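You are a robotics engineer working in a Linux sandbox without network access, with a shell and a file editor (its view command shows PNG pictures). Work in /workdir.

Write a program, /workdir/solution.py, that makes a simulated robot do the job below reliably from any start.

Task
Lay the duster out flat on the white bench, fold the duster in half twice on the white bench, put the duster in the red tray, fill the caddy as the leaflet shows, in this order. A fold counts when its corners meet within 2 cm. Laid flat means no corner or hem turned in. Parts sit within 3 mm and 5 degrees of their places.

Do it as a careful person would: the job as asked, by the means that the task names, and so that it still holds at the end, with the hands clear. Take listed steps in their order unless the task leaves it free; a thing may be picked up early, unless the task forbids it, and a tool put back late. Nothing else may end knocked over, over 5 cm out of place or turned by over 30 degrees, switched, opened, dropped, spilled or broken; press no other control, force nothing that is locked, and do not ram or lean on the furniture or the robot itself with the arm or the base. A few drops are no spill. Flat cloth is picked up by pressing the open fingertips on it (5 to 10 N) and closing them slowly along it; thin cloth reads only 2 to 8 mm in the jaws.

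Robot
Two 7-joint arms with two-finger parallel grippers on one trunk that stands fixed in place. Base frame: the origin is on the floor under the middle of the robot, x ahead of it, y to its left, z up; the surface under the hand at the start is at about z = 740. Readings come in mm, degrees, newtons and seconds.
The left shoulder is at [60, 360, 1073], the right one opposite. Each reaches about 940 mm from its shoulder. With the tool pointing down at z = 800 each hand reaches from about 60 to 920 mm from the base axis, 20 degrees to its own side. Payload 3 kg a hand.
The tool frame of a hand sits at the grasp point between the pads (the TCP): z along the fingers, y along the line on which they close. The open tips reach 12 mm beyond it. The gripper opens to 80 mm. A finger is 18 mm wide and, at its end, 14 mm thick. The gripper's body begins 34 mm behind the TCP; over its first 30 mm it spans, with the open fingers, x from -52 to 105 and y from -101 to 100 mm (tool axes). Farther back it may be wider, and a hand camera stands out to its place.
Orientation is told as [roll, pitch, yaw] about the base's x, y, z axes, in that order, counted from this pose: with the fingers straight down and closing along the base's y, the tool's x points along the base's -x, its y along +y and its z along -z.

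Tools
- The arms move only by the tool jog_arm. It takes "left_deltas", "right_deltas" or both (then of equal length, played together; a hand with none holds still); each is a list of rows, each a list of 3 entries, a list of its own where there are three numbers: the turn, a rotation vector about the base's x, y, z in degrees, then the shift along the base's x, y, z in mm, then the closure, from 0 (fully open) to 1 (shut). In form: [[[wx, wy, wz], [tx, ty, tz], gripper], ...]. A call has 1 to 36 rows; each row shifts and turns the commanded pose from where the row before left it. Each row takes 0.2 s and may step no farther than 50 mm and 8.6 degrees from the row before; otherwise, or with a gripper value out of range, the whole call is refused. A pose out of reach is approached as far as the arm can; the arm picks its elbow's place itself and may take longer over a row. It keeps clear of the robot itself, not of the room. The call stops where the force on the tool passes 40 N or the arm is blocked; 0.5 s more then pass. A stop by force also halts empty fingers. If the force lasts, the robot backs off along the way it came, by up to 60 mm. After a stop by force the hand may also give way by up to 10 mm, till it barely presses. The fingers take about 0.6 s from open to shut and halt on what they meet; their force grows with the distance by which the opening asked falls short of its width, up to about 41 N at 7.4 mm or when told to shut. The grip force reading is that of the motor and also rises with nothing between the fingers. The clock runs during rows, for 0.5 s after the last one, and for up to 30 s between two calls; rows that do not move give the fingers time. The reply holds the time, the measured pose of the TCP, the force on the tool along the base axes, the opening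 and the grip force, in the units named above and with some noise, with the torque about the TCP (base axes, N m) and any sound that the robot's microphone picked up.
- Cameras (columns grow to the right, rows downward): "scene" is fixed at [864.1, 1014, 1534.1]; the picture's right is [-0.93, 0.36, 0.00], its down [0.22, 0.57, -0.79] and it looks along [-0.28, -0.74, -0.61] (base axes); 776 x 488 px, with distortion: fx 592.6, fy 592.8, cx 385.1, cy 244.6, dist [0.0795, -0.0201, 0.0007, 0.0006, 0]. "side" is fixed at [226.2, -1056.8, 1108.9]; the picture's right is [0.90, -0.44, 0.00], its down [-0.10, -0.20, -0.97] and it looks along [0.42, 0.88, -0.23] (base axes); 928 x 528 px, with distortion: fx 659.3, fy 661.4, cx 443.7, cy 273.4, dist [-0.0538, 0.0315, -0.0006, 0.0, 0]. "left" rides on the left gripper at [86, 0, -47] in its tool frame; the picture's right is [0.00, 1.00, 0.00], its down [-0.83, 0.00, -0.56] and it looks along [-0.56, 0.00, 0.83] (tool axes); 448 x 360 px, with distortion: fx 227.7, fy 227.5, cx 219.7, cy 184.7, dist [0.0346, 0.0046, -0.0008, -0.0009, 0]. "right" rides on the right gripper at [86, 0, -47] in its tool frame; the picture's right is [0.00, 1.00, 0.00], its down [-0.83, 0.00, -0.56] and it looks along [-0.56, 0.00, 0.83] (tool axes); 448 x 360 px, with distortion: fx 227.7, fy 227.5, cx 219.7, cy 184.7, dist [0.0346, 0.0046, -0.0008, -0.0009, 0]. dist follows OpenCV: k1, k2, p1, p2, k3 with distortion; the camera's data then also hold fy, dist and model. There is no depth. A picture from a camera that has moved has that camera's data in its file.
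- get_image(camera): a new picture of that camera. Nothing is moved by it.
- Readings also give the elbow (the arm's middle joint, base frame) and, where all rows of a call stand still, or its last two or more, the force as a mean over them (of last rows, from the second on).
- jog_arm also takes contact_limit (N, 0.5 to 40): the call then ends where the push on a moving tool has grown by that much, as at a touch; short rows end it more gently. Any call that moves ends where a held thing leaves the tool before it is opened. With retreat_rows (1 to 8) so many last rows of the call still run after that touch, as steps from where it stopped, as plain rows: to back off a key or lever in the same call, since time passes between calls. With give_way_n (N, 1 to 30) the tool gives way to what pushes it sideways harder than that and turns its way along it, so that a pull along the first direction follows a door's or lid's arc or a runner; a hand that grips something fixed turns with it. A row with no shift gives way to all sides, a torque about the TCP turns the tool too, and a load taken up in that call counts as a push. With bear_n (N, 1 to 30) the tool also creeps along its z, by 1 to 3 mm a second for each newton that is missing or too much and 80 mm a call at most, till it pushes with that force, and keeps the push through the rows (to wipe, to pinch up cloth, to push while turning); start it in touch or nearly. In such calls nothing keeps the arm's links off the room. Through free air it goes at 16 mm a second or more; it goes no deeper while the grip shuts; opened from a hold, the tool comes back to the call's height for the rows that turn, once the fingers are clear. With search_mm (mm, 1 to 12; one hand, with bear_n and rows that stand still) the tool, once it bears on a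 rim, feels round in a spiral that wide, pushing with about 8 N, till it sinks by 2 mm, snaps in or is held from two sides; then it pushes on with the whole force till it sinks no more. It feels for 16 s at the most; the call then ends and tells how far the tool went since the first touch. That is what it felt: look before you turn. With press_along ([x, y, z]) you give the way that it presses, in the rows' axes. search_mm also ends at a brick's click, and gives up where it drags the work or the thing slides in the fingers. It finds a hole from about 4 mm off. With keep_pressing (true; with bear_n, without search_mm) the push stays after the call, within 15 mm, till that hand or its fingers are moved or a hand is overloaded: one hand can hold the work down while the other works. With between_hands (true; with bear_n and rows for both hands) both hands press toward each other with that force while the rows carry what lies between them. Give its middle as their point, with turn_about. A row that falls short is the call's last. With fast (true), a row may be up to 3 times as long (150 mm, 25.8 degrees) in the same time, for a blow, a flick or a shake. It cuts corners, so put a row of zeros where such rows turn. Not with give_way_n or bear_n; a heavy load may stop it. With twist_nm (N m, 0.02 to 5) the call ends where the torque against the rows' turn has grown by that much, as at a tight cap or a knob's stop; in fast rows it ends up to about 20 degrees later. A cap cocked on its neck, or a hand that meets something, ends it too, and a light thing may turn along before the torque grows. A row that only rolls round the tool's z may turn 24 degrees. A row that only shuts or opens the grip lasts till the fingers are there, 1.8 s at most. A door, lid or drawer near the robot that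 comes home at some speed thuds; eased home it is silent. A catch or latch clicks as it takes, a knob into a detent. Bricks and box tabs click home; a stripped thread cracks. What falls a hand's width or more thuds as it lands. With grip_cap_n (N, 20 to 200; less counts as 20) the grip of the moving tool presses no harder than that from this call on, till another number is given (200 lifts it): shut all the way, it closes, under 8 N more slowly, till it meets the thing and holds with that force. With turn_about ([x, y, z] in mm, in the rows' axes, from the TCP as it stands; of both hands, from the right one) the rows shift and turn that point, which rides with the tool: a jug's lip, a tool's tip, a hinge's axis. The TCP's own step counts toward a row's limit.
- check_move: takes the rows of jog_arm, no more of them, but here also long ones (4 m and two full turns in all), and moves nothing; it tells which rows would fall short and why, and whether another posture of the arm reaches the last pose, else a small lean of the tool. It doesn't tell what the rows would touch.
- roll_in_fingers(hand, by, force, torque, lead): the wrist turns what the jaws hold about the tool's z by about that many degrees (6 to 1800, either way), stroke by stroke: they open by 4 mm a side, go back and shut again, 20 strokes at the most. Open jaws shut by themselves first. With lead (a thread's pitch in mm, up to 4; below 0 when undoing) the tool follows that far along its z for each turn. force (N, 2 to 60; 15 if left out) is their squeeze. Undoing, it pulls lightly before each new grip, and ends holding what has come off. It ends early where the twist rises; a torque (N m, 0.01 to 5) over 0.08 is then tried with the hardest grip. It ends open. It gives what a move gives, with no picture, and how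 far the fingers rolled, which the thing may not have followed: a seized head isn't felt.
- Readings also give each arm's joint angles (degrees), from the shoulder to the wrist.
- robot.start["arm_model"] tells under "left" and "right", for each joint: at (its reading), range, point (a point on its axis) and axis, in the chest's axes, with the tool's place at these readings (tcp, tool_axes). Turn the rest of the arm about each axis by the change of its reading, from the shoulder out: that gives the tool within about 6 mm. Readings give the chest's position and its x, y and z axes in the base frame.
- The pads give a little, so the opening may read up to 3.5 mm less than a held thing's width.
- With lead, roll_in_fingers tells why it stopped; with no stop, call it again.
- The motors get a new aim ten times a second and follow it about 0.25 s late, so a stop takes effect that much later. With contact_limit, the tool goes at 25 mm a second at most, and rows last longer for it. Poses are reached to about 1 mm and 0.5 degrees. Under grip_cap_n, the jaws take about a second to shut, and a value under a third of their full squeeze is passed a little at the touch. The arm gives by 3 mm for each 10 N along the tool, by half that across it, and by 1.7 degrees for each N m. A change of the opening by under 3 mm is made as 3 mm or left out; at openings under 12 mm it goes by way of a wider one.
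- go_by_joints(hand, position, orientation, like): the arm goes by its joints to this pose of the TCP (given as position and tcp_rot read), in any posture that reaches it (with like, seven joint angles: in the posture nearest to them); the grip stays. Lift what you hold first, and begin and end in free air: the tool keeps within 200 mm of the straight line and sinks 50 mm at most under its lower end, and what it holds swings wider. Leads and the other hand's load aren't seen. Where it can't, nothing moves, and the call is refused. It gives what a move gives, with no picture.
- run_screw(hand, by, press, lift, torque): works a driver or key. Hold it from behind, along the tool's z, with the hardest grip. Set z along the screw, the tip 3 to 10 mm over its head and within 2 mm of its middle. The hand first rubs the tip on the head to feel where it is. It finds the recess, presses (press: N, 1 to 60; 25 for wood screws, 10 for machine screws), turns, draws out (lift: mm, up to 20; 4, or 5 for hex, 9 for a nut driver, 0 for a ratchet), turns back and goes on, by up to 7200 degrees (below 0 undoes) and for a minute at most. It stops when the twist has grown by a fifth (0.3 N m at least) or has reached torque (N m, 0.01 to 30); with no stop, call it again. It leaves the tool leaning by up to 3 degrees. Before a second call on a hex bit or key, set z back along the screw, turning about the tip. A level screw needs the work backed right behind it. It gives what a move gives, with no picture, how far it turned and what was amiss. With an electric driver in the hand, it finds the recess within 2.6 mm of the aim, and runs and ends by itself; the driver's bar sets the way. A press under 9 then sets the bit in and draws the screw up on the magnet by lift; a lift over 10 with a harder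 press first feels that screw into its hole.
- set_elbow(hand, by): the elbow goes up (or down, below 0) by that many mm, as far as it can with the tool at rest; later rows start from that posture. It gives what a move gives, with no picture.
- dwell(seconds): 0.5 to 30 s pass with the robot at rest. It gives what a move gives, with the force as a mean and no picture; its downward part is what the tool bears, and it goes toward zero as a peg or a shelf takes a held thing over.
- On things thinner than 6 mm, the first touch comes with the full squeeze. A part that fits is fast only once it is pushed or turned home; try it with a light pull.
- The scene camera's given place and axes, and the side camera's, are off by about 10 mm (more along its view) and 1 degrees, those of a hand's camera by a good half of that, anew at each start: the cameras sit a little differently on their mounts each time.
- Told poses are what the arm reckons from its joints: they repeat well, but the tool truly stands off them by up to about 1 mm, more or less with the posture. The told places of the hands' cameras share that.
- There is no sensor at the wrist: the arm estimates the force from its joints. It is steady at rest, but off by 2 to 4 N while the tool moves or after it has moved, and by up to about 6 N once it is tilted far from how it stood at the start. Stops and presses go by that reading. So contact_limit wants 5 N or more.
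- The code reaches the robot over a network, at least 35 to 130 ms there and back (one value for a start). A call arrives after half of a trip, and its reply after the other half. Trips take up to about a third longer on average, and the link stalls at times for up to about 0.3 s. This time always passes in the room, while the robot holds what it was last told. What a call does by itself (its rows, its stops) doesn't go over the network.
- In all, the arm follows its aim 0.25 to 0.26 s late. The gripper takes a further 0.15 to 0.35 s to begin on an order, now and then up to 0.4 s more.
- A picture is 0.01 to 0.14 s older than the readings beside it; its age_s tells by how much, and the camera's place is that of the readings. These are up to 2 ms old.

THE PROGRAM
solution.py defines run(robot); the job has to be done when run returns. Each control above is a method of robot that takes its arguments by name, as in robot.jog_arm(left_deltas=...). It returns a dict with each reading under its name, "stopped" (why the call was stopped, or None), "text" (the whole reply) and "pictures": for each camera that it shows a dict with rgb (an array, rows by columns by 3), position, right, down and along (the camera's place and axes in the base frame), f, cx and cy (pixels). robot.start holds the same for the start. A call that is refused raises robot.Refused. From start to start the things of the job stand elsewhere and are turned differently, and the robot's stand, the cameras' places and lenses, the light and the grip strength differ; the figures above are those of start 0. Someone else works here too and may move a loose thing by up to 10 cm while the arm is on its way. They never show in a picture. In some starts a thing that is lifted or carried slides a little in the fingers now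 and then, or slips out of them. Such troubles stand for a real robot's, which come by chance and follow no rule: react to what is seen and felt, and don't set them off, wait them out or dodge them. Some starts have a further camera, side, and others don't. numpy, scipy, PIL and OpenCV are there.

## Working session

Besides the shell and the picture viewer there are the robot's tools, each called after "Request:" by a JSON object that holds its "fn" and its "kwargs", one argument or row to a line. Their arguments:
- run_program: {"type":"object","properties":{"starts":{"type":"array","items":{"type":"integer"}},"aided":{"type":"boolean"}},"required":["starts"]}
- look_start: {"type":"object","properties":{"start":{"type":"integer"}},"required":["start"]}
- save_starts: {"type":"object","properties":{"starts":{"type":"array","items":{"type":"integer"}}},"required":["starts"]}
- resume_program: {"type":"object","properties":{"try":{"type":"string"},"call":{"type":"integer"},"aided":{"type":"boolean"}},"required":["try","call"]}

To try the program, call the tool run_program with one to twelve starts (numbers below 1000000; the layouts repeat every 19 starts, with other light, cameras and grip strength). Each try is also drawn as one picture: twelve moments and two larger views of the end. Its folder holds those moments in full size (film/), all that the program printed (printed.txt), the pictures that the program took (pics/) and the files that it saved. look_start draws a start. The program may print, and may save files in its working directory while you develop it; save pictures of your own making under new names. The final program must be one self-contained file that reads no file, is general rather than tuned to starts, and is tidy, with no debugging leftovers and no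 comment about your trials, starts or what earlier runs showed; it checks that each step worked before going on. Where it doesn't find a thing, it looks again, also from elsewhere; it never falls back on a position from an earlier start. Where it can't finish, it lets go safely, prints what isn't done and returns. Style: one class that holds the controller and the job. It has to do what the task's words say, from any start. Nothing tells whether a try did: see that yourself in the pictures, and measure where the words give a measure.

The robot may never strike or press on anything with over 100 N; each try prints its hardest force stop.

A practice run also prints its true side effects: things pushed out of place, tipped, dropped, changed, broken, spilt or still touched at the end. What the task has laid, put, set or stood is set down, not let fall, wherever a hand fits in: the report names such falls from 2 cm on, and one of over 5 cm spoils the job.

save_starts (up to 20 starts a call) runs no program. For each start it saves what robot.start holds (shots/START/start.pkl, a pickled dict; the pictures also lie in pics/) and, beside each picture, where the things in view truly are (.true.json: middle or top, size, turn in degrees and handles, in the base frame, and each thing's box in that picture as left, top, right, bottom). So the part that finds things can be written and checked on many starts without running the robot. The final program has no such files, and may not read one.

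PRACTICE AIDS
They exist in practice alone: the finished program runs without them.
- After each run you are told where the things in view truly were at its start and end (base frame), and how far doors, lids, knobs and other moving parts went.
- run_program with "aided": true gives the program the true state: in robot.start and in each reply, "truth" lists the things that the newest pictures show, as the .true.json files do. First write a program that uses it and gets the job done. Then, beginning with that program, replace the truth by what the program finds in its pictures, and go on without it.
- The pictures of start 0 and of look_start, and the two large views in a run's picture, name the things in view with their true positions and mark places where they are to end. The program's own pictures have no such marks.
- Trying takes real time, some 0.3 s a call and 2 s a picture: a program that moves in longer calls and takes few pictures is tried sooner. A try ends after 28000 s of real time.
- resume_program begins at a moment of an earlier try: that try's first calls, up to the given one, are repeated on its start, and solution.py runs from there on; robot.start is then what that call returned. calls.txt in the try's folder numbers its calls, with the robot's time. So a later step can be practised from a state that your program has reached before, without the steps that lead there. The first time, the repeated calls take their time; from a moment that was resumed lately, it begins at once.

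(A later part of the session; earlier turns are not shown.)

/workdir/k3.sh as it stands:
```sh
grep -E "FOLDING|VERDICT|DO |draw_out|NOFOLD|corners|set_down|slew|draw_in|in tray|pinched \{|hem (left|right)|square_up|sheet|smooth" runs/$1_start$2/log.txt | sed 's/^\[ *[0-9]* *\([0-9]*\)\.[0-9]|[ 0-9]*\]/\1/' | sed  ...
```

```bash
cd /workdir; for s in 134 135 136; do echo "#### $s"; sh k3.sh 050 $s | cut -c1-420; done
```

```text
#### 134
 | S 0 [-164 -224 -190 -133.] [15.2 60.8 72.8 26 ]  -11  1940
50 draw_out [ 629 -165 0.] | p {2.5} dip 0.0 | S 0 [ -25 -140 58 -192.] [59.9 59.9 22.5 15 ]  93  612
84 draw_out [ 560 -280 0.] | p {0.0} dip 0.0 | S 0 [ 1 -202 48 -151.] [86.7 35.7 19.7 20.6]  69  1133
96 draw_out [ 548 -272 0.] | p {2.5} dip 0.0 | S 0 [ 20 -119 -11 -184.] [ 21.3 123.2 59.7 15.6]  122  1457
120 DO ends 109 L 10 | h -17.5 | p {0, 3.6} dip 2 | S 0 [ -49 -99 -17 -182.] [22.2 84.4 22.9 11.8]  192  534
140 DO ends 111 L 10 | h -18.5 | p {0, 2.9} dip 2
159 DO ends 108 L 10 | h -21 | p {0, 3.6} dip 2
181 DO ends 112 L 10 | h -20 | p {0, 2.9} dip 2
200 DO ends 111 L 10 | h -21.5 | p {0, 3.1} dip 2
220 DO ends 108 L 10 | h -23 | p {0, 3.4} dip 2
238 draw_out [ 500 -253 0.] | p {2.9} dip 0.0 | S 0 [ 69 -132 -58 -212.] [29.9 25.8 21.4 24.6]  -196  1798
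263 DO ends 102 L 10 | h 2 | p {2.3, 2.9} dip 2 | S 0 [ -0 3 5 -103.] [ 3.9 15.2 10.4 5.5]  77  310
297 DO edge 342 L 10 | h -3 | h -1 | p {1.9, 1.3} dip 2 | S 0 [-1 -8 -7 -0.] [4.3 4.3 4.4 3.3]  -12  0
328 square_up -12 | S 0 [-0 -3 -2 -2.] [3.2 3.5 3.6 2.3]  -3  0
337 FOLDING 0  5.199999999999999  50  10 | h -0.5 | h -4.5 | p {2.1, 1.9} dip 2 | corners [[5, -11.8], [16.9, -9.2]] -1 | S 1 [-5 -2 2 -2.] [2.6 1.3 2.6 1.9]  1  145 | sm | sm | S 1 [-4 -2 2 -2.] [4.1 2.5 2.6 2.1]  -2  2 | VERDICT 1 0 True true 13 
388 NOFOLD 1 [[717, -233], [717, -54], [372, -54], [372, -233]]
388 slew [ 459 -253 0.] [ 544 -168 0.] -95 | S 1 [-8 -4 -5 -1.] [2 2.3 2.5 4 ]  -7  122
406 FOLDING 1  11  50  6 | h -2.5 | h -3.5 | p {2.7, 4.4} dip 1 | corners [[0, 0], [-6.5, 6.3]] -10 | S 2 [-6 -5 -4 2.] [4.3 5.7 4.4 2.3]  6  1360 | sm | S 2 [-2 -3 0 -4.] [4.6 6.6 1.6 6.5]  -6  589 | VERDICT 2 0 False true 182 
437 draw_out [ 397 -136 0.] | p {1.9} dip 0.0 | S 0 [ 53 -225 21 -163.] [46.1 39 21.9 26.3]  67  2821
461 draw_out [ 513 -260 0.] | p {2.9} dip 0.0 | S 0 [ 15 -229 31 -161.] [19 18.9 20.2 6.6]  136  361
483 DO ends 122 L 10 | h -2 | p {2.5, 7.1} dip 2 | S 0 [ -3 -64 16 -162.] [ 5.5 4.7 11.1 5.4]  67  52
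515 DO hem 27 L 10 | h -7 | h -2 | p {1.9, 1.9} dip 2 | S 0 [ 2 -17 -13 -1.] [ 7.1 6.4 13.1 7.6]  3  0 | sm | sm | sm | sm | S 0 [ 0 -16 -13 -1.] [ 4.9 4.9 12.9 3.8]  6  24 | sm | S 0 [ 0 -16 -13 -0.] [ 5.3 4.3 12.8 4.6]  6  0
593 DO hem 82 L 10 | h -4 | h -0.5 | p {2.5, 2.3} dip 2 | S 0 [ 1 -3 -1 -2.] [1.5 3.1 2.1 8.1]  4  0 | sm | S 0 [ 1 -3 -2 -2.] [1.5 3.6 1.7 4.3]  5  0
631 FOLDING 0  5.199999999999999  50  10 | h 3 | h 4 | p {2.5, 1.9} dip 2 | corners [[-5.6, -5.8], [2.2, 13.9]] -17 | S 1 [-4 -0 3 -2.] [7 2.5 3.2 1.6]  0  0 | sm | sm | S 1 [-6 -1 0 -1.] [2.6 2.3 3 1.8]  5  0 | VERDICT 1 0 True true 7 
683 NOFOLD 1 [[717, -233], [717, -54], [372, -54], [372, -233]]
683 slew [ 473 -235 0.] [ 544 -168 0.] -91 | S 1 [-5 -3 -3 -2.] [2.3 1.1 1.3 2.8]  -5  0
695 FOLDING 1  11  50  6 | h 1 | h -2.5 | p {2.3, 5.9} dip 1 | corners [[-1.7, -7.6], [-0.9, -0.7]] -7 | S 2 [-0 -4 -1 1.] [1.5 2.6 2.5 1.6]  0  1399 | sm | S 2 [-1 -5 -3 1.] [2.1 1.6 1.7 2.2]  -1  1500 | VERDICT 2 0 False true 144 
729 draw_out [ 394 -148 0.] | p {2.7} dip 0.0 | S 0 [ -34 -116 77 -152.] [76.4 16.1 28.7 14.7]  180  1719
751 draw_out [ 557 -248 0.] | p {2.9} dip 0.0 | S 0 [ 17 -128 -9 -150.] [13.9 23.6 58.2 28.4]  -106  3709
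774 DO ends 147 L 10 | h 5 | p {2.5, 2.9} dip 2 | S 0 [ -4 -46 8 -154.] [10.9 5.3 25.7 5.6]  88  164
801 DO hem 29 L 10 | h -5 | h -2 | p {1.9, 0.0} dip 2 | S 0 [ -9 -50 -6 -120.] [ 9 8.5 27.3 25.5]  68  241
819 DO hem 20 L 10 | h -1 | h -3.5 | p {5.9, 2.3} dip 2 | S 0 [ 1 -4 -1 -3.] [7.1 3.6 6 5.2]  1  0 | sm | S 0 [-1 -4 -1 -5.] [6.6 4 5.7 5.5]  -2  0
862 NOFOLD 0 [[387, -377], [719, -387], [728, -58], [396, -48]]
862 DO hem 63 L 10 | S 0 [-1 -4 -1 -5.] [6.5 4.2 6.3 5.9]  -2  0 | sm | sm | S 0 [-1 -4 -1 -5.] [6 3.8 5.1 5.8]  -2  0
900 NOFOLD 0 [[388, -377], [719, -388], [728, -59], [396, -48]]
900 DO hem 67 L 10 | h -6 | h -3.5 | p {1.9, 2.3} dip 2 | S 0 [ 5 0 -31 -5.] [8.5 4.2 5.3 3.7]  18  0
925 DO hem 85 L 10 | h -3 | h -1 | p {0, 2.3} dip 2 | S 0 [-11 -19 -8 -1.] [11 8.7 4.2 3.1]  -8  51 | sm | sm | S 0 [ -7 -10 -8 -4.] [4.4 2.3 4.1 2.9]  -18  0
966 square_up -18 | S 0 [-3 -4 -4 -4.] [1.9 4.7 3.4 3.6]  0  0
976 FOLDING 0  5.199999999999999  50  10 | h -1 | h 9 | p {2.3, 1.9} dip 2 | corners [[1.2, -11], [-0, 0.5]] -13 | S 1 [ -3 -6 -11 -11.] [2.4 1.6 6.6 4.6]  -4  30 | sm | sm | S 1 [ -3 -7 -14 -6.] [5.9 2.4 7.2 6.8]  -2  0 | VERDICT 1 0 True true 13 
1032 NOFOLD 1 [[717, -233], [717, -54], [372, -54], [372, -233]]
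1032 slew [ 453 -237 0.] [ 544 -168 0.] -91 | S 1 [ -9 -6 -15 -6.] [7.9 2.1 7.1 4.5]  -14  165
1044 FOLDING 1  11  50  6 | h -2.5 | h -1.5 | p {2.5, 3.8} dip 1 | corners [[-1.8, -4.8], [-2.7, -2.5]] -1 | S 2 [ 1 -8 -6 9.] [6.9 3.3 5.3 1.6]  4  8 | sm | S 2 [ 1 -8 -8 11.] [4.8 3.5 5.5 3 ]  2  0 | VERDICT 2 0 False true 23 
1081 draw_out [ 378 -171 0.] | p {3.1} dip 0.0 | S 0 [ -27 -125 90 -168.] [66 52.5 22.8 20.9]  77  981
1103 DO ends 132 L 10 | h -3 | p {2.1, 3.1} dip 2 | S 0 [ 0 -6 -7 2.] [ 7.3 5.3 11.9 2.7]  -4  0 | sm | S 0 [ 0 -2 -8 0.] [7.5 6.1 3.9 2 ]  -2  0
1139 FOLDING 0  5.199999999999999  50  10 | h 0.5 | h 1 | p {2.5, 2.5} dip 2 | corners [[13.8, -7.5], [7, 0.2]] 0 | S 1 [-2 -2 -1 1.] [6.4 4.4 1.5 2.2]  -1  617 | sm | sm | S 1 [-3 -1 0 -0.] [3.3 2.4 1.7 2.2]  -1  2 | VERDICT 1 0 True true 11 
1187 NOFOLD 1 [[717, -233], [717, -54], [372, -54], [372, -233]]
1187 slew [ 433 -244 0.] [ 544 -168 0.] -91 | S 1 [-6 -3 -3 0.] [3.4 2.4 2.4 2.6]  -8  105
1204 FOLDING 1  11  50  6 | h 1 | h -2.5 | p {5.2, 2.3} dip 1 | corners [[2.8, -0.8], [0.8, -0.8]] -4 | S 2 [ 4 -6 -5 6.] [1.7 4 1.9 3.5]  -6  1679 | sm | S 2 [ 6 -6 -4 5.] [1.9 4.3 1.6 2.9]  -4  937 | VERDICT 2 0 False true 8 
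1237 draw_out [ 381 -155 0.] | p {2.5} dip 0.0 | S 0 [ -17 -168 58 -110.] [122.1 9.6 7.9 49.7]  131  1850
1258 draw_out [ 608 -248 0.] | p {2.5} dip 0.0 | S 0 [ 20 -124 -105 -154.] [12.1 16.5 16.5 78.5]  -126  1730
1281 DO ends 137 L 10 | h 1.5 | p {2.7, 4.0} dip 2
#### 135
 | S 0 [-149 -186 -125 -208.] [24.3 36.5 41.9 59.1]  24  2222
52 draw_out [ 645 -178 0.] | p {4.2} dip 0.0 | S 0 [ -99 -244 -121 -232.] [25 17.9 28.6 18 ]  -22  1030
77 draw_out [ 556 -450 0.] | p {2.4} dip 0.0 | S 0 [ -58 -285 -89 -96.] [12.3 14.4 17.1 14.6]  63  2040
105 DO ends 135 L 10 | h 2 | p {2.4, 3.9} dip 2 | S 0 [ 10 -32 147 -247.] [ 57.2 12.3 23.5 101.3]  15  109
142 DO hem 3 L 10 | h 6 | h -2 | p {0, 0.0} s dip -1 | S 0 [ 1 -39 -16 -254.] [24.1 9.8 11 9.4]  46  76
162 DO edge 288 L 10 | h -3.5 | h -1 | p {2.4, 2.4} s dip -1 | S 0 [ -2 -2 -10 -6.] [4.6 3.8 3.3 7.6]  2  0 | sm | S 0 [-3 -4 -3 -7.] [3.2 3.7 3.8 2.8]  4  0
200 FOLDING 0  5.199999999999999  50  10 | h 0 | h 8 | p {2.1, 1.8} dip 2 | corners [[-1, 5], [3, 3]] 5 | S 1 [ 0 4 7 12.] [8 1.9 4.1 3.5]  -1  73 | sm | sm | S 1 [ 2 5 4 16.] [7.4 2 4.6 3.2]  -1  0 | VERDICT 1 0 False true 34 
241 DO hem 77 L 10 | h -4 | h -1 | p {0, 1.5} s dip -1 | S 0 [ 5 -168 6 -154.] [10.8 4.5 3.7 5.1]  -7  0
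264 DO hem 77 L 10 | h -3.5 | h 1 | p {0, 3.0} s dip -1 | S 0 [ 8 -172 6 -152.] [11.9 6.3 2.9 5.5]  -10  0
284 DO hem 77 L 10 | h -3.5 | h 1.5 | p {0, 2.7} s dip -1 | S 0 [ 8 -171 6 -151.] [12.3 10.8 4 5.9]  -7  0
300 DO hem 28 L 10 | h -5 | h -1 | p {0, 3.0} s dip -1 | S 0 [ 7 -171 5 -151.] [12.6 11.1 3.2 5.3]  -5  36
316 draw_out [ 377 -138 0.] | p {2.7} dip 0.0 | S 0 [ -89 -180 70 -148.] [31.6 49.8 24.6 15.1]  -95  2065
337 draw_out [ 578 -253 0.] | p {3.3} dip 0.0 | S 0 [ -23 -193 74 -175.] [66.9 27.7 19.1 24.5]  39  291
359 DO ends 93 L 10 | h -3 | p {2.1, 3.0} dip 2 | S 0 [ -3 -42 6 -94.] [ 7.5 3.7 10 3.4]  28  273
391 DO hem 60 L 10 | h -4 | h -2.5 | p {2.1, 2.4} dip 2 | S 0 [ 1 -0 -3 -1.] [3.8 7 5.5 4.6]  3  17 | sm | S 0 [ 1 -0 -3 -1.] [3.7 1.8 5.4 4.1]  3  0
432 FOLDING 0  5.199999999999999  50  10 | h 9.5 | h 16 | p {1.8, 1.8} dip 2 | corners [[7.7, 5.9], [-0, 0]] 10 | S 1 [-1 -3 1 0.] [3.4 3.8 2.6 1.9]  -2  1131 | sm | sm | S 1 [-4 -2 0 0.] [2.1 2.4 3.3 1.9]  -2  782 | VERDICT 1 0 False true 69 
496 DO hem 77 L 10 | h -4.5 | h 20 | p {0, 0.0} s dip -1 | S 0 [ -2 -170 3 -167.] [3.8 8.4 4.2 2.2]  0  845
517 DO hem 77 L 10 | h -2.5 | h 13 | p {0, 0.0} s dip -1 | S 0 [ -7 -167 6 -171.] [2.8 9.8 4.2 4.2]  -7  247
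537 DO hem 77 L 10 | h -2 | h 13 | p {1.8, 0.0} s dip -1 | S 0 [ -9 -164 6 -177.] [12.8 12 3.5 4.6]  -14  536
558 DO edge 279 L 10 | h -6.5 | h 7.5 | p {0, 0.0} s dip -1 | S 0 [ -8 -166 7 -173.] [ 9.5 14.2 4 4.8]  -8  557
578 DO edge 385 L 10 | h -8 | h -5.5 | p {0, 1.8} s dip -1 | S 0 [ -4 -172 3 -171.] [ 4.5 12.5 3.5 2.8]  -3  1181
598 DO hem 9 L 10 | h -5.5 | h -4 | p {1.8, 0.9} s dip -1 | S 0 [-106 -128 -34 -153.] [16.1 33.2 10.6 12.7]  141  429
621 DO ends 380 L 10 | p {2.1, 3.0} dip 2
657 draw_out [ 508 -297 0.] | p {3.0} dip 0.0 | S 0 [ -36 -110 -139 -169.] [15.7 22.1 17.8 22.3]  -165  2048
681 draw_out [ 545 -347 0.] | p {2.4} dip 0.0 | S 0 [ 29 -253 -15 -138.] [18.7 18 11 11.5]  94  2515
714 DO ends 127 L 10 | h -1.5 | p {2.7, 2.1} dip 2 | S 0 [ -12 -63 14 -138.] [6.2 5.1 8.1 6.3]  57  42
741 DO hem 26 L 10 | h -8 | h -4 | p {2.4, 6.9} dip 2 | S 0 [ -2 -7 -23 2.] [9.6 5.3 8 3.8]  -17  0 | sm | sm | S 0 [ -6 -8 -10 1.] [5.2 5.8 6.6 3.7]  -9  0
793 square_up -9 | S 0 [-5 -5 -7 3.] [5.3 6.1 7.3 3.4]  -1  0
806 FOLDING 0  5.199999999999999  50  10 | h 1.5 | h -6 | p {1.8, 2.1} dip 2 | corners [[4, 0.4], [-0, 0]] 9 | S 1 [-2 -2 -1 -2.] [2.1 2 2.6 4.5]  4  0 | sm | sm | S 1 [-2 -1 -2 -2.] [2.6 2.8 1.8 2.9]  3  0 | VERDICT 1 0 True true 16 
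858 slew [ 459 -262 0.] [ 520 -183 0.] -87 | S 1 [-3 -3 -5 -2.] [2.1 3 4.4 2.8]  -2  0
871 FOLDING 1  11  50  6 | h 1 | h -2 | p {2.7, 10.2} dip 1 | corners [[-0.4, -11.5], [-16.2, 15.3]] -31 | S 2 [ 8 5 1 -1.] [ 5.3 10.9 3.5 3.5]  -7  268 | sm | S 2 [ 8 5 1 -1.] [ 3.9 11.7 2.8 2.8]  -6  191 | VERDICT 2 0 True true 16 
907 slew [ 432 -201 0.] [ 447 -262 0.] -10 | S 2 [ 7 6 1 -2.] [ 4.4 11.6 2.3 2.5]  -6  105
934 draw_in [ 533 -340 0.] | p {6.0} dip 0.0 | S 2 [ 5 0 -1 5.] [5.8 5.2 1.9 3.3]  -5  68
954 in tray 119
954 slew [ 695 -479 0.] [ 681 -497 0.] 11 | S 2 [ 6 0 -1 7.] [ 1.4 4.1 1.5 10.8]  -14  2
967 in tray 108 | VERDICT 2 4 False true 30 
971 draw_out [ 737 -549 0.] | p {2.4} dip 0.0 | S 0 [-157 -231 -186 -189.] [ 7.5 9.5 10.8 13.7]  61  547
1013 draw_out [ 605 -236 0.] | p {3.6} dip 0.0 | S 0 [ -93 -234 -12 -197.] [23.9 31.1 26.1 17.1]  -42  817
1038 draw_out [ 573 -362 0.] | p {3.3} dip 0.0 | S 0 [ -13 -140 -4 -213.] [37.5 76.6 25.5 20.2]  -1  1120
1063 DO ends 88 L 10 | h 1.5 | p {2.4, 3.9} dip 2 | S 0 [ -4 -89 107 -205.] [44.2 32.2 29.7 14.1]  92  103
1094 DO hem 27 L 10 | h -5 | h -4.5 | p {2.4, 2.4} s dip -1 | S 0 [ -3 -14 -3 -8.] [19.7 6.4 11.5 3.8]  -21  21 | sm | sm | sm | S 0 [-10 -6 -6 -4.] [4.5 9.3 4.1 4.2]  14  0 | sm | S 0 [-11 -7 -6 -4.] [3.9 8 4.1 4 ]  15  0
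1175 square_up 15 | S 0 [-9 -4 -2 -1.] [3.2 7.4 4.1 3.5]  5  0
1185 FOLDING 0  12.2  36  10 | h 2 | h 21 | p {1.8, 0.0} dip 2 | S 0 [ -4 -6 -1 -15.] [6.8 5.2 8.2 6 ]  -12  0 | sm | sm | sm | S 0 [-16 -6 -4 -3.] [5.4 7.4 5.8 3.9]  14  0
1231 square_up 14
#### 136
 | S 0 [-145 -185 -183 -140.] [25.7 33.7 19.3 22.9]  70  3031
70 draw_out [733 -96 0.] | p {2.8} dip 0.0 | S 0 [ -4 -226 14 -205.] [31.6 21.1 36.2 19 ]  -79  1225
94 draw_out [ 501 -338 0.] | p {2.1} dip 0.0
117 DO ends 104 L 10 | h -5 | p {2.4, 3.8} dip 2 | S 0 [ 3 -54 14 -192.] [ 7.9 7.2 10.9 17.6]  76  152
146 DO edge 280 L 10 | h -6 | h -0.5 | p {3.1, 2.4} s dip -1 | S 0 [ 5 -61 8 -181.] [10.5 12.1 11.3 8.1]  83  166
165 DO hem 27 L 10 | h -8 | h -10.5 | p {2.4, 2.4} dip 2 | S 0 [ 9 3 -24 -4.] [ 8.2 5.6 10.5 12.9]  7  0 | sm | sm | sm | S 0 [ -5 -2 -1 -11.] [7.7 4.7 6 2.3]  12  9
226 square_up 12 | S 0 [-3 1 3 -9.] [8.2 4.8 4.9 2.6]  2  0
236 FOLDING 0  5.199999999999999  50  20 | h 9 | h 11 | p {2.1, 1.8} dip 2 | corners [[10, 1.6], [4, 9.5]] 2 | S 1 [ -1 6 -7 -13.] [4.7 6.6 4.4 5.5]  -1  772 | sm | sm | S 1 [ 1 3 -4 -9.] [10.9 3.7 4.2 5.9]  -3  331 | VERDICT 1 0 False true 26 
291 DO hem 77 L 10 | h -4.5 | h -1.5 | p {0, 0.0} s dip -1 | S 0 [ 2 -165 -2 -174.] [9.3 2.3 3.8 4.9]  -3  242
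306 DO hem 77 L 10 | h -4.5 | h 0.5 | p {0.7, 0.0} s dip -1 | S 0 [ 0 -165 -1 -172.] [10.2 1.8 3.7 4.9]  -5  316
320 DO hem 77 L 10 | h -11 | h 0.5 | p {0, 0.0} s dip -1 | S 0 [ 0 -165 -0 -173.] [9 3.3 4.1 4.7]  -6  164
335 DO edge 360 L 10 | h 3.5 | h 9 | p {2.1, 0.0} s dip -1 | S 0 [ -2 -165 -1 -172.] [6.6 3.8 3.9 4 ]  -8  105
350 DO hem 37 L 10 | h 11.5 | h 0 | p {1.8, 2.1} s dip -1 | S 0 [ -4 -11 -2 6.] [5.2 9.5 5.5 4.5]  10  0 | sm | S 0 [ -3 -11 -2 6.] [5.3 3.5 6 4.7]  9  0
385 square_up 9 | S 0 [-1 -6 -1 5.] [4.2 3.2 5.4 3.2]  6  0
395 FOLDING 0  5.199999999999999  50  10 | h -2 | h 7.5 | p {1.8, 1.8} dip 2 | corners [[4.3, -11.5], [3, 2.5]] -4 | S 1 [ 2 -0 5 0.] [4.4 3.1 2.3 2.3]  -4  0 | sm | sm | S 1 [ 2 -1 4 -0.] [3.8 1.5 2.4 2.5]  -6  0 | VERDICT 1 0 True true 11 
443 slew [ 467 -268 0.] [ 545 -175 0.] -86 | S 1 [-6 -0 2 1.] [ 3.9 10.5 2.5 2.5]  -3  4
459 FOLDING 1  11  50  6 | h -2 | h -1 | p {2.4, 3.1} dip 1
472 set_down right
495 DO ends 380 L 10 | p {2.8, 3.1} dip 2
530 DO edge 335 L 10 | h -1.5 | h 2 | p {2.1, 2.4} ['right'] dip -1 | S 0 [ 10 -37 -53 -0.] [11.6 7.8 24.3 7.6]  -7  162
560 DO hem 67 L 10 | h -3 | h 0 | p {2.4, 0.0} dip 2 | S 0 [ 8 -12 -46 3.] [ 7.6 8.1 10.7 6.9]  -5  0
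585 DO hem 75 L 10 | h -4.5 | h -1 | p {2.8, 1.8} dip 2 | S 0 [-2 -6 4 5.] [1.8 2.6 3.3 4.8]  -4  0
610 NOFOLD 0 [[364, -397], [694, -421], [723, -95], [388, -60]]
610 DO hem 86 L 10 | h -1.5 | h 2.5 | p {2.1, 1.8} dip 2 | S 0 [-14 4 5 -32.] [8.4 6.7 6.3 8.1]  -3  43
635 DO hem 84 L 10 | h -3.5 | h -1 | p {1.8, 1.8} dip 2 | S 0 [-10 -16 3 6.] [6.4 2.5 4.1 6.2]  1  2 | sm | sm | S 0 [ -9 -16 2 5.] [2.3 4.1 4.6 5.8]  3  0
689 DO hem 89 L 10 | h -3 | h 9.5 | p {2.4, 2.4} dip 2 | S 0 [-4 -9 -5 1.] [5 5.3 5.1 5.3]  11  0
712 square_up 11 | S 0 [-1 -2 0 2.] [3.3 9 3.1 4.6]  -1  0 | sm | S 0 [ 1 -2 -1 3.] [3.6 3.3 2.7 4.6]  -3  0
732 FOLDING 0  5.199999999999999  50  10 | h 20.5 | h 2 | p {2.4, 1.8} dip 2 | corners [[4, -3.5], [6.5, -0.6]] 2 | S 1 [ 0 5 -9 -16.] [5.2 4.6 4 5.4]  7  822 | sm | sm | S 1 [ 1 4 -9 -11.] [8.4 2 4.5 7.1]  8  343 | VERDICT 1 0 False true 17 
771 DO hem 77 L 10 | h -11 | h 0.5 | p {2.4, 3.1} s dip -1 | S 0 [ -4 -163 -7 -180.] [3.2 4.9 4 5.7]  4  141
791 DO hem 77 L 10 | h -2.5 | h 3 | p {2.4, 3.1} s dip -1 | S 0 [ -1 -165 -10 -176.] [8.5 6.3 4.5 5.6]  4  182
809 DO hem 77 L 10 | h 0.5 | h 5.5 | p {2.4, 3.5} s dip -1 | S 0 [ -2 -167 -8 -172.] [8.5 7.9 4 5.4]  2  202
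827 draw_out [ 405 -131 0.] | p {3.1} dip 0.0 | S 0 [ -63 -166 -127 -205.] [16 13.6 7 14.8]  -35  1579
856 draw_out [ 568 -425 0.] | p {3.8} dip 0.0 | S 0 [ -11 -259 -1 -210.] [10.2 13.6 16.2 8.1]  37  956
880 DO ends 92 L 10 | h 10 | p {4.2, 4.5} dip 2 | S 0 [ -11 -16 -274 -90.] [14.4 25.9 28.6 11.1]  -154  2642
905 draw_out [ 515 -229 0.] | p {2.8} dip 0.0 | S 0 [ -20 -222 51 -194.] [43.8 13 11.1 27.3]  22  1915
926 draw_out [ 561 -287 0.] | p {3.1} dip 0.0 | S 0 [-160 -111 -70 38.] [12.2 30.8 32.7 24.2]  -187  2861
960 DO ends 138 L 10 | h 10.5 | p {2.8, 3.8} dip 2 | S 0 [ -13 -55 -23 -199.] [14.8 9.2 18.9 17.7]  71  200
990 DO hem 12 L 10 | h -8 | h -5.5 | p {2.4, 2.4} dip 2 | S 0 [ 1 -2 -12 -2.] [ 3.4 11.3 2.2 2.7]  -2  0 | sm | S 0 [ 1 -2 -12 -2.] [3.1 2.4 2.3 3.1]  -2  0
1037 DO hem 89 L 10 | h -3 | h 8 | p {2.4, 2.4} dip 2 | S 0 [ 0 -6 -4 -1.] [3.4 9.2 2.2 3.5]  7  0 | sm | S 0 [-0 -7 -5 -1.] [3.8 4.9 2.7 3.5]  7  0
1070 FOLDING 0  5.199999999999999  50  10 | h 2 | h -3.5 | p {2.4, 2.1} dip 2 | corners [[4.3, -9.5], [20.9, -6]] 4 | S 1 [-2 -2 4 -2.] [1.7 3.1 2.1 1.8]  6  18 | sm | sm | S 1 [-0 -2 1 -1.] [1.9 4.1 3.2 1.2]  5  0 | VERDICT 1 0 True true 13 
1117 slew [ 475 -255 0.] [ 545 -175 0.] -93 | S 1 [-5 -2 -0 -1.] [1.7 3.3 3.9 3.4]  -2  101
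1134 FOLDING 1  11  50  6 | h -0.5 | h -2 | p {2.4, 2.4} dip 1 | corners [[-4.6, -6.7], [-10.6, 11.1]] -20 | S 2 [-1 -5 2 7.] [5.8 4 3.4 3.4]  1  963 | sm | S 2 [ 4 -4 0 14.] [5.8 5.2 3.2 4.9]  4  593 | VERDICT 2 0 False true 34 
1170 draw_out [ 387 -138 0.] | p {2.4} dip 0.0 | S 0 [ 43 -151 15 -157.] [17.6 17.7 4.4 28.1]  -112  902
1192 DO ends 157 L 10 | h -3 | p {3.1, 3.8} dip 2 | S 0 [ -92 -46 39 -169.] [13.9 5.2 5 16 ]  31  814
1220 DO edge 296 L 10 | h 1.5 | h 2.5 | p {1.8, 2.4} s dip -1 | S 0 [ -15 -50 5 -127.] [ 9.4 10.2 5.1 7.8]  -32  203
1246 DO hem 39 L 10 | h 5 | h -1.5 | p {2.4, 2.4} dip 2 | S 0 [ 0 -4 -5 -8.] [5.9 4.7 5.3 4.6]  -3  0
1279 FOLDING 0  5.199999999999999  50  10 | h 17.5 | h 3 | p {2.4, 2.4} dip 2 | corners [[3.9, -6], [6.6, 8]] -10 | S 1 [-4 1 7 -9.] [4 3.5 4.9 8.7]  -8  34 | sm | sm | S 1 [-8 1 5 -5.] [2.4 3.1 5.3 9.6]  -6  0 | VERDICT 1 0 True true 7 
1329 slew [ 469 -254 0.] [ 545 -175 0.] -92
```

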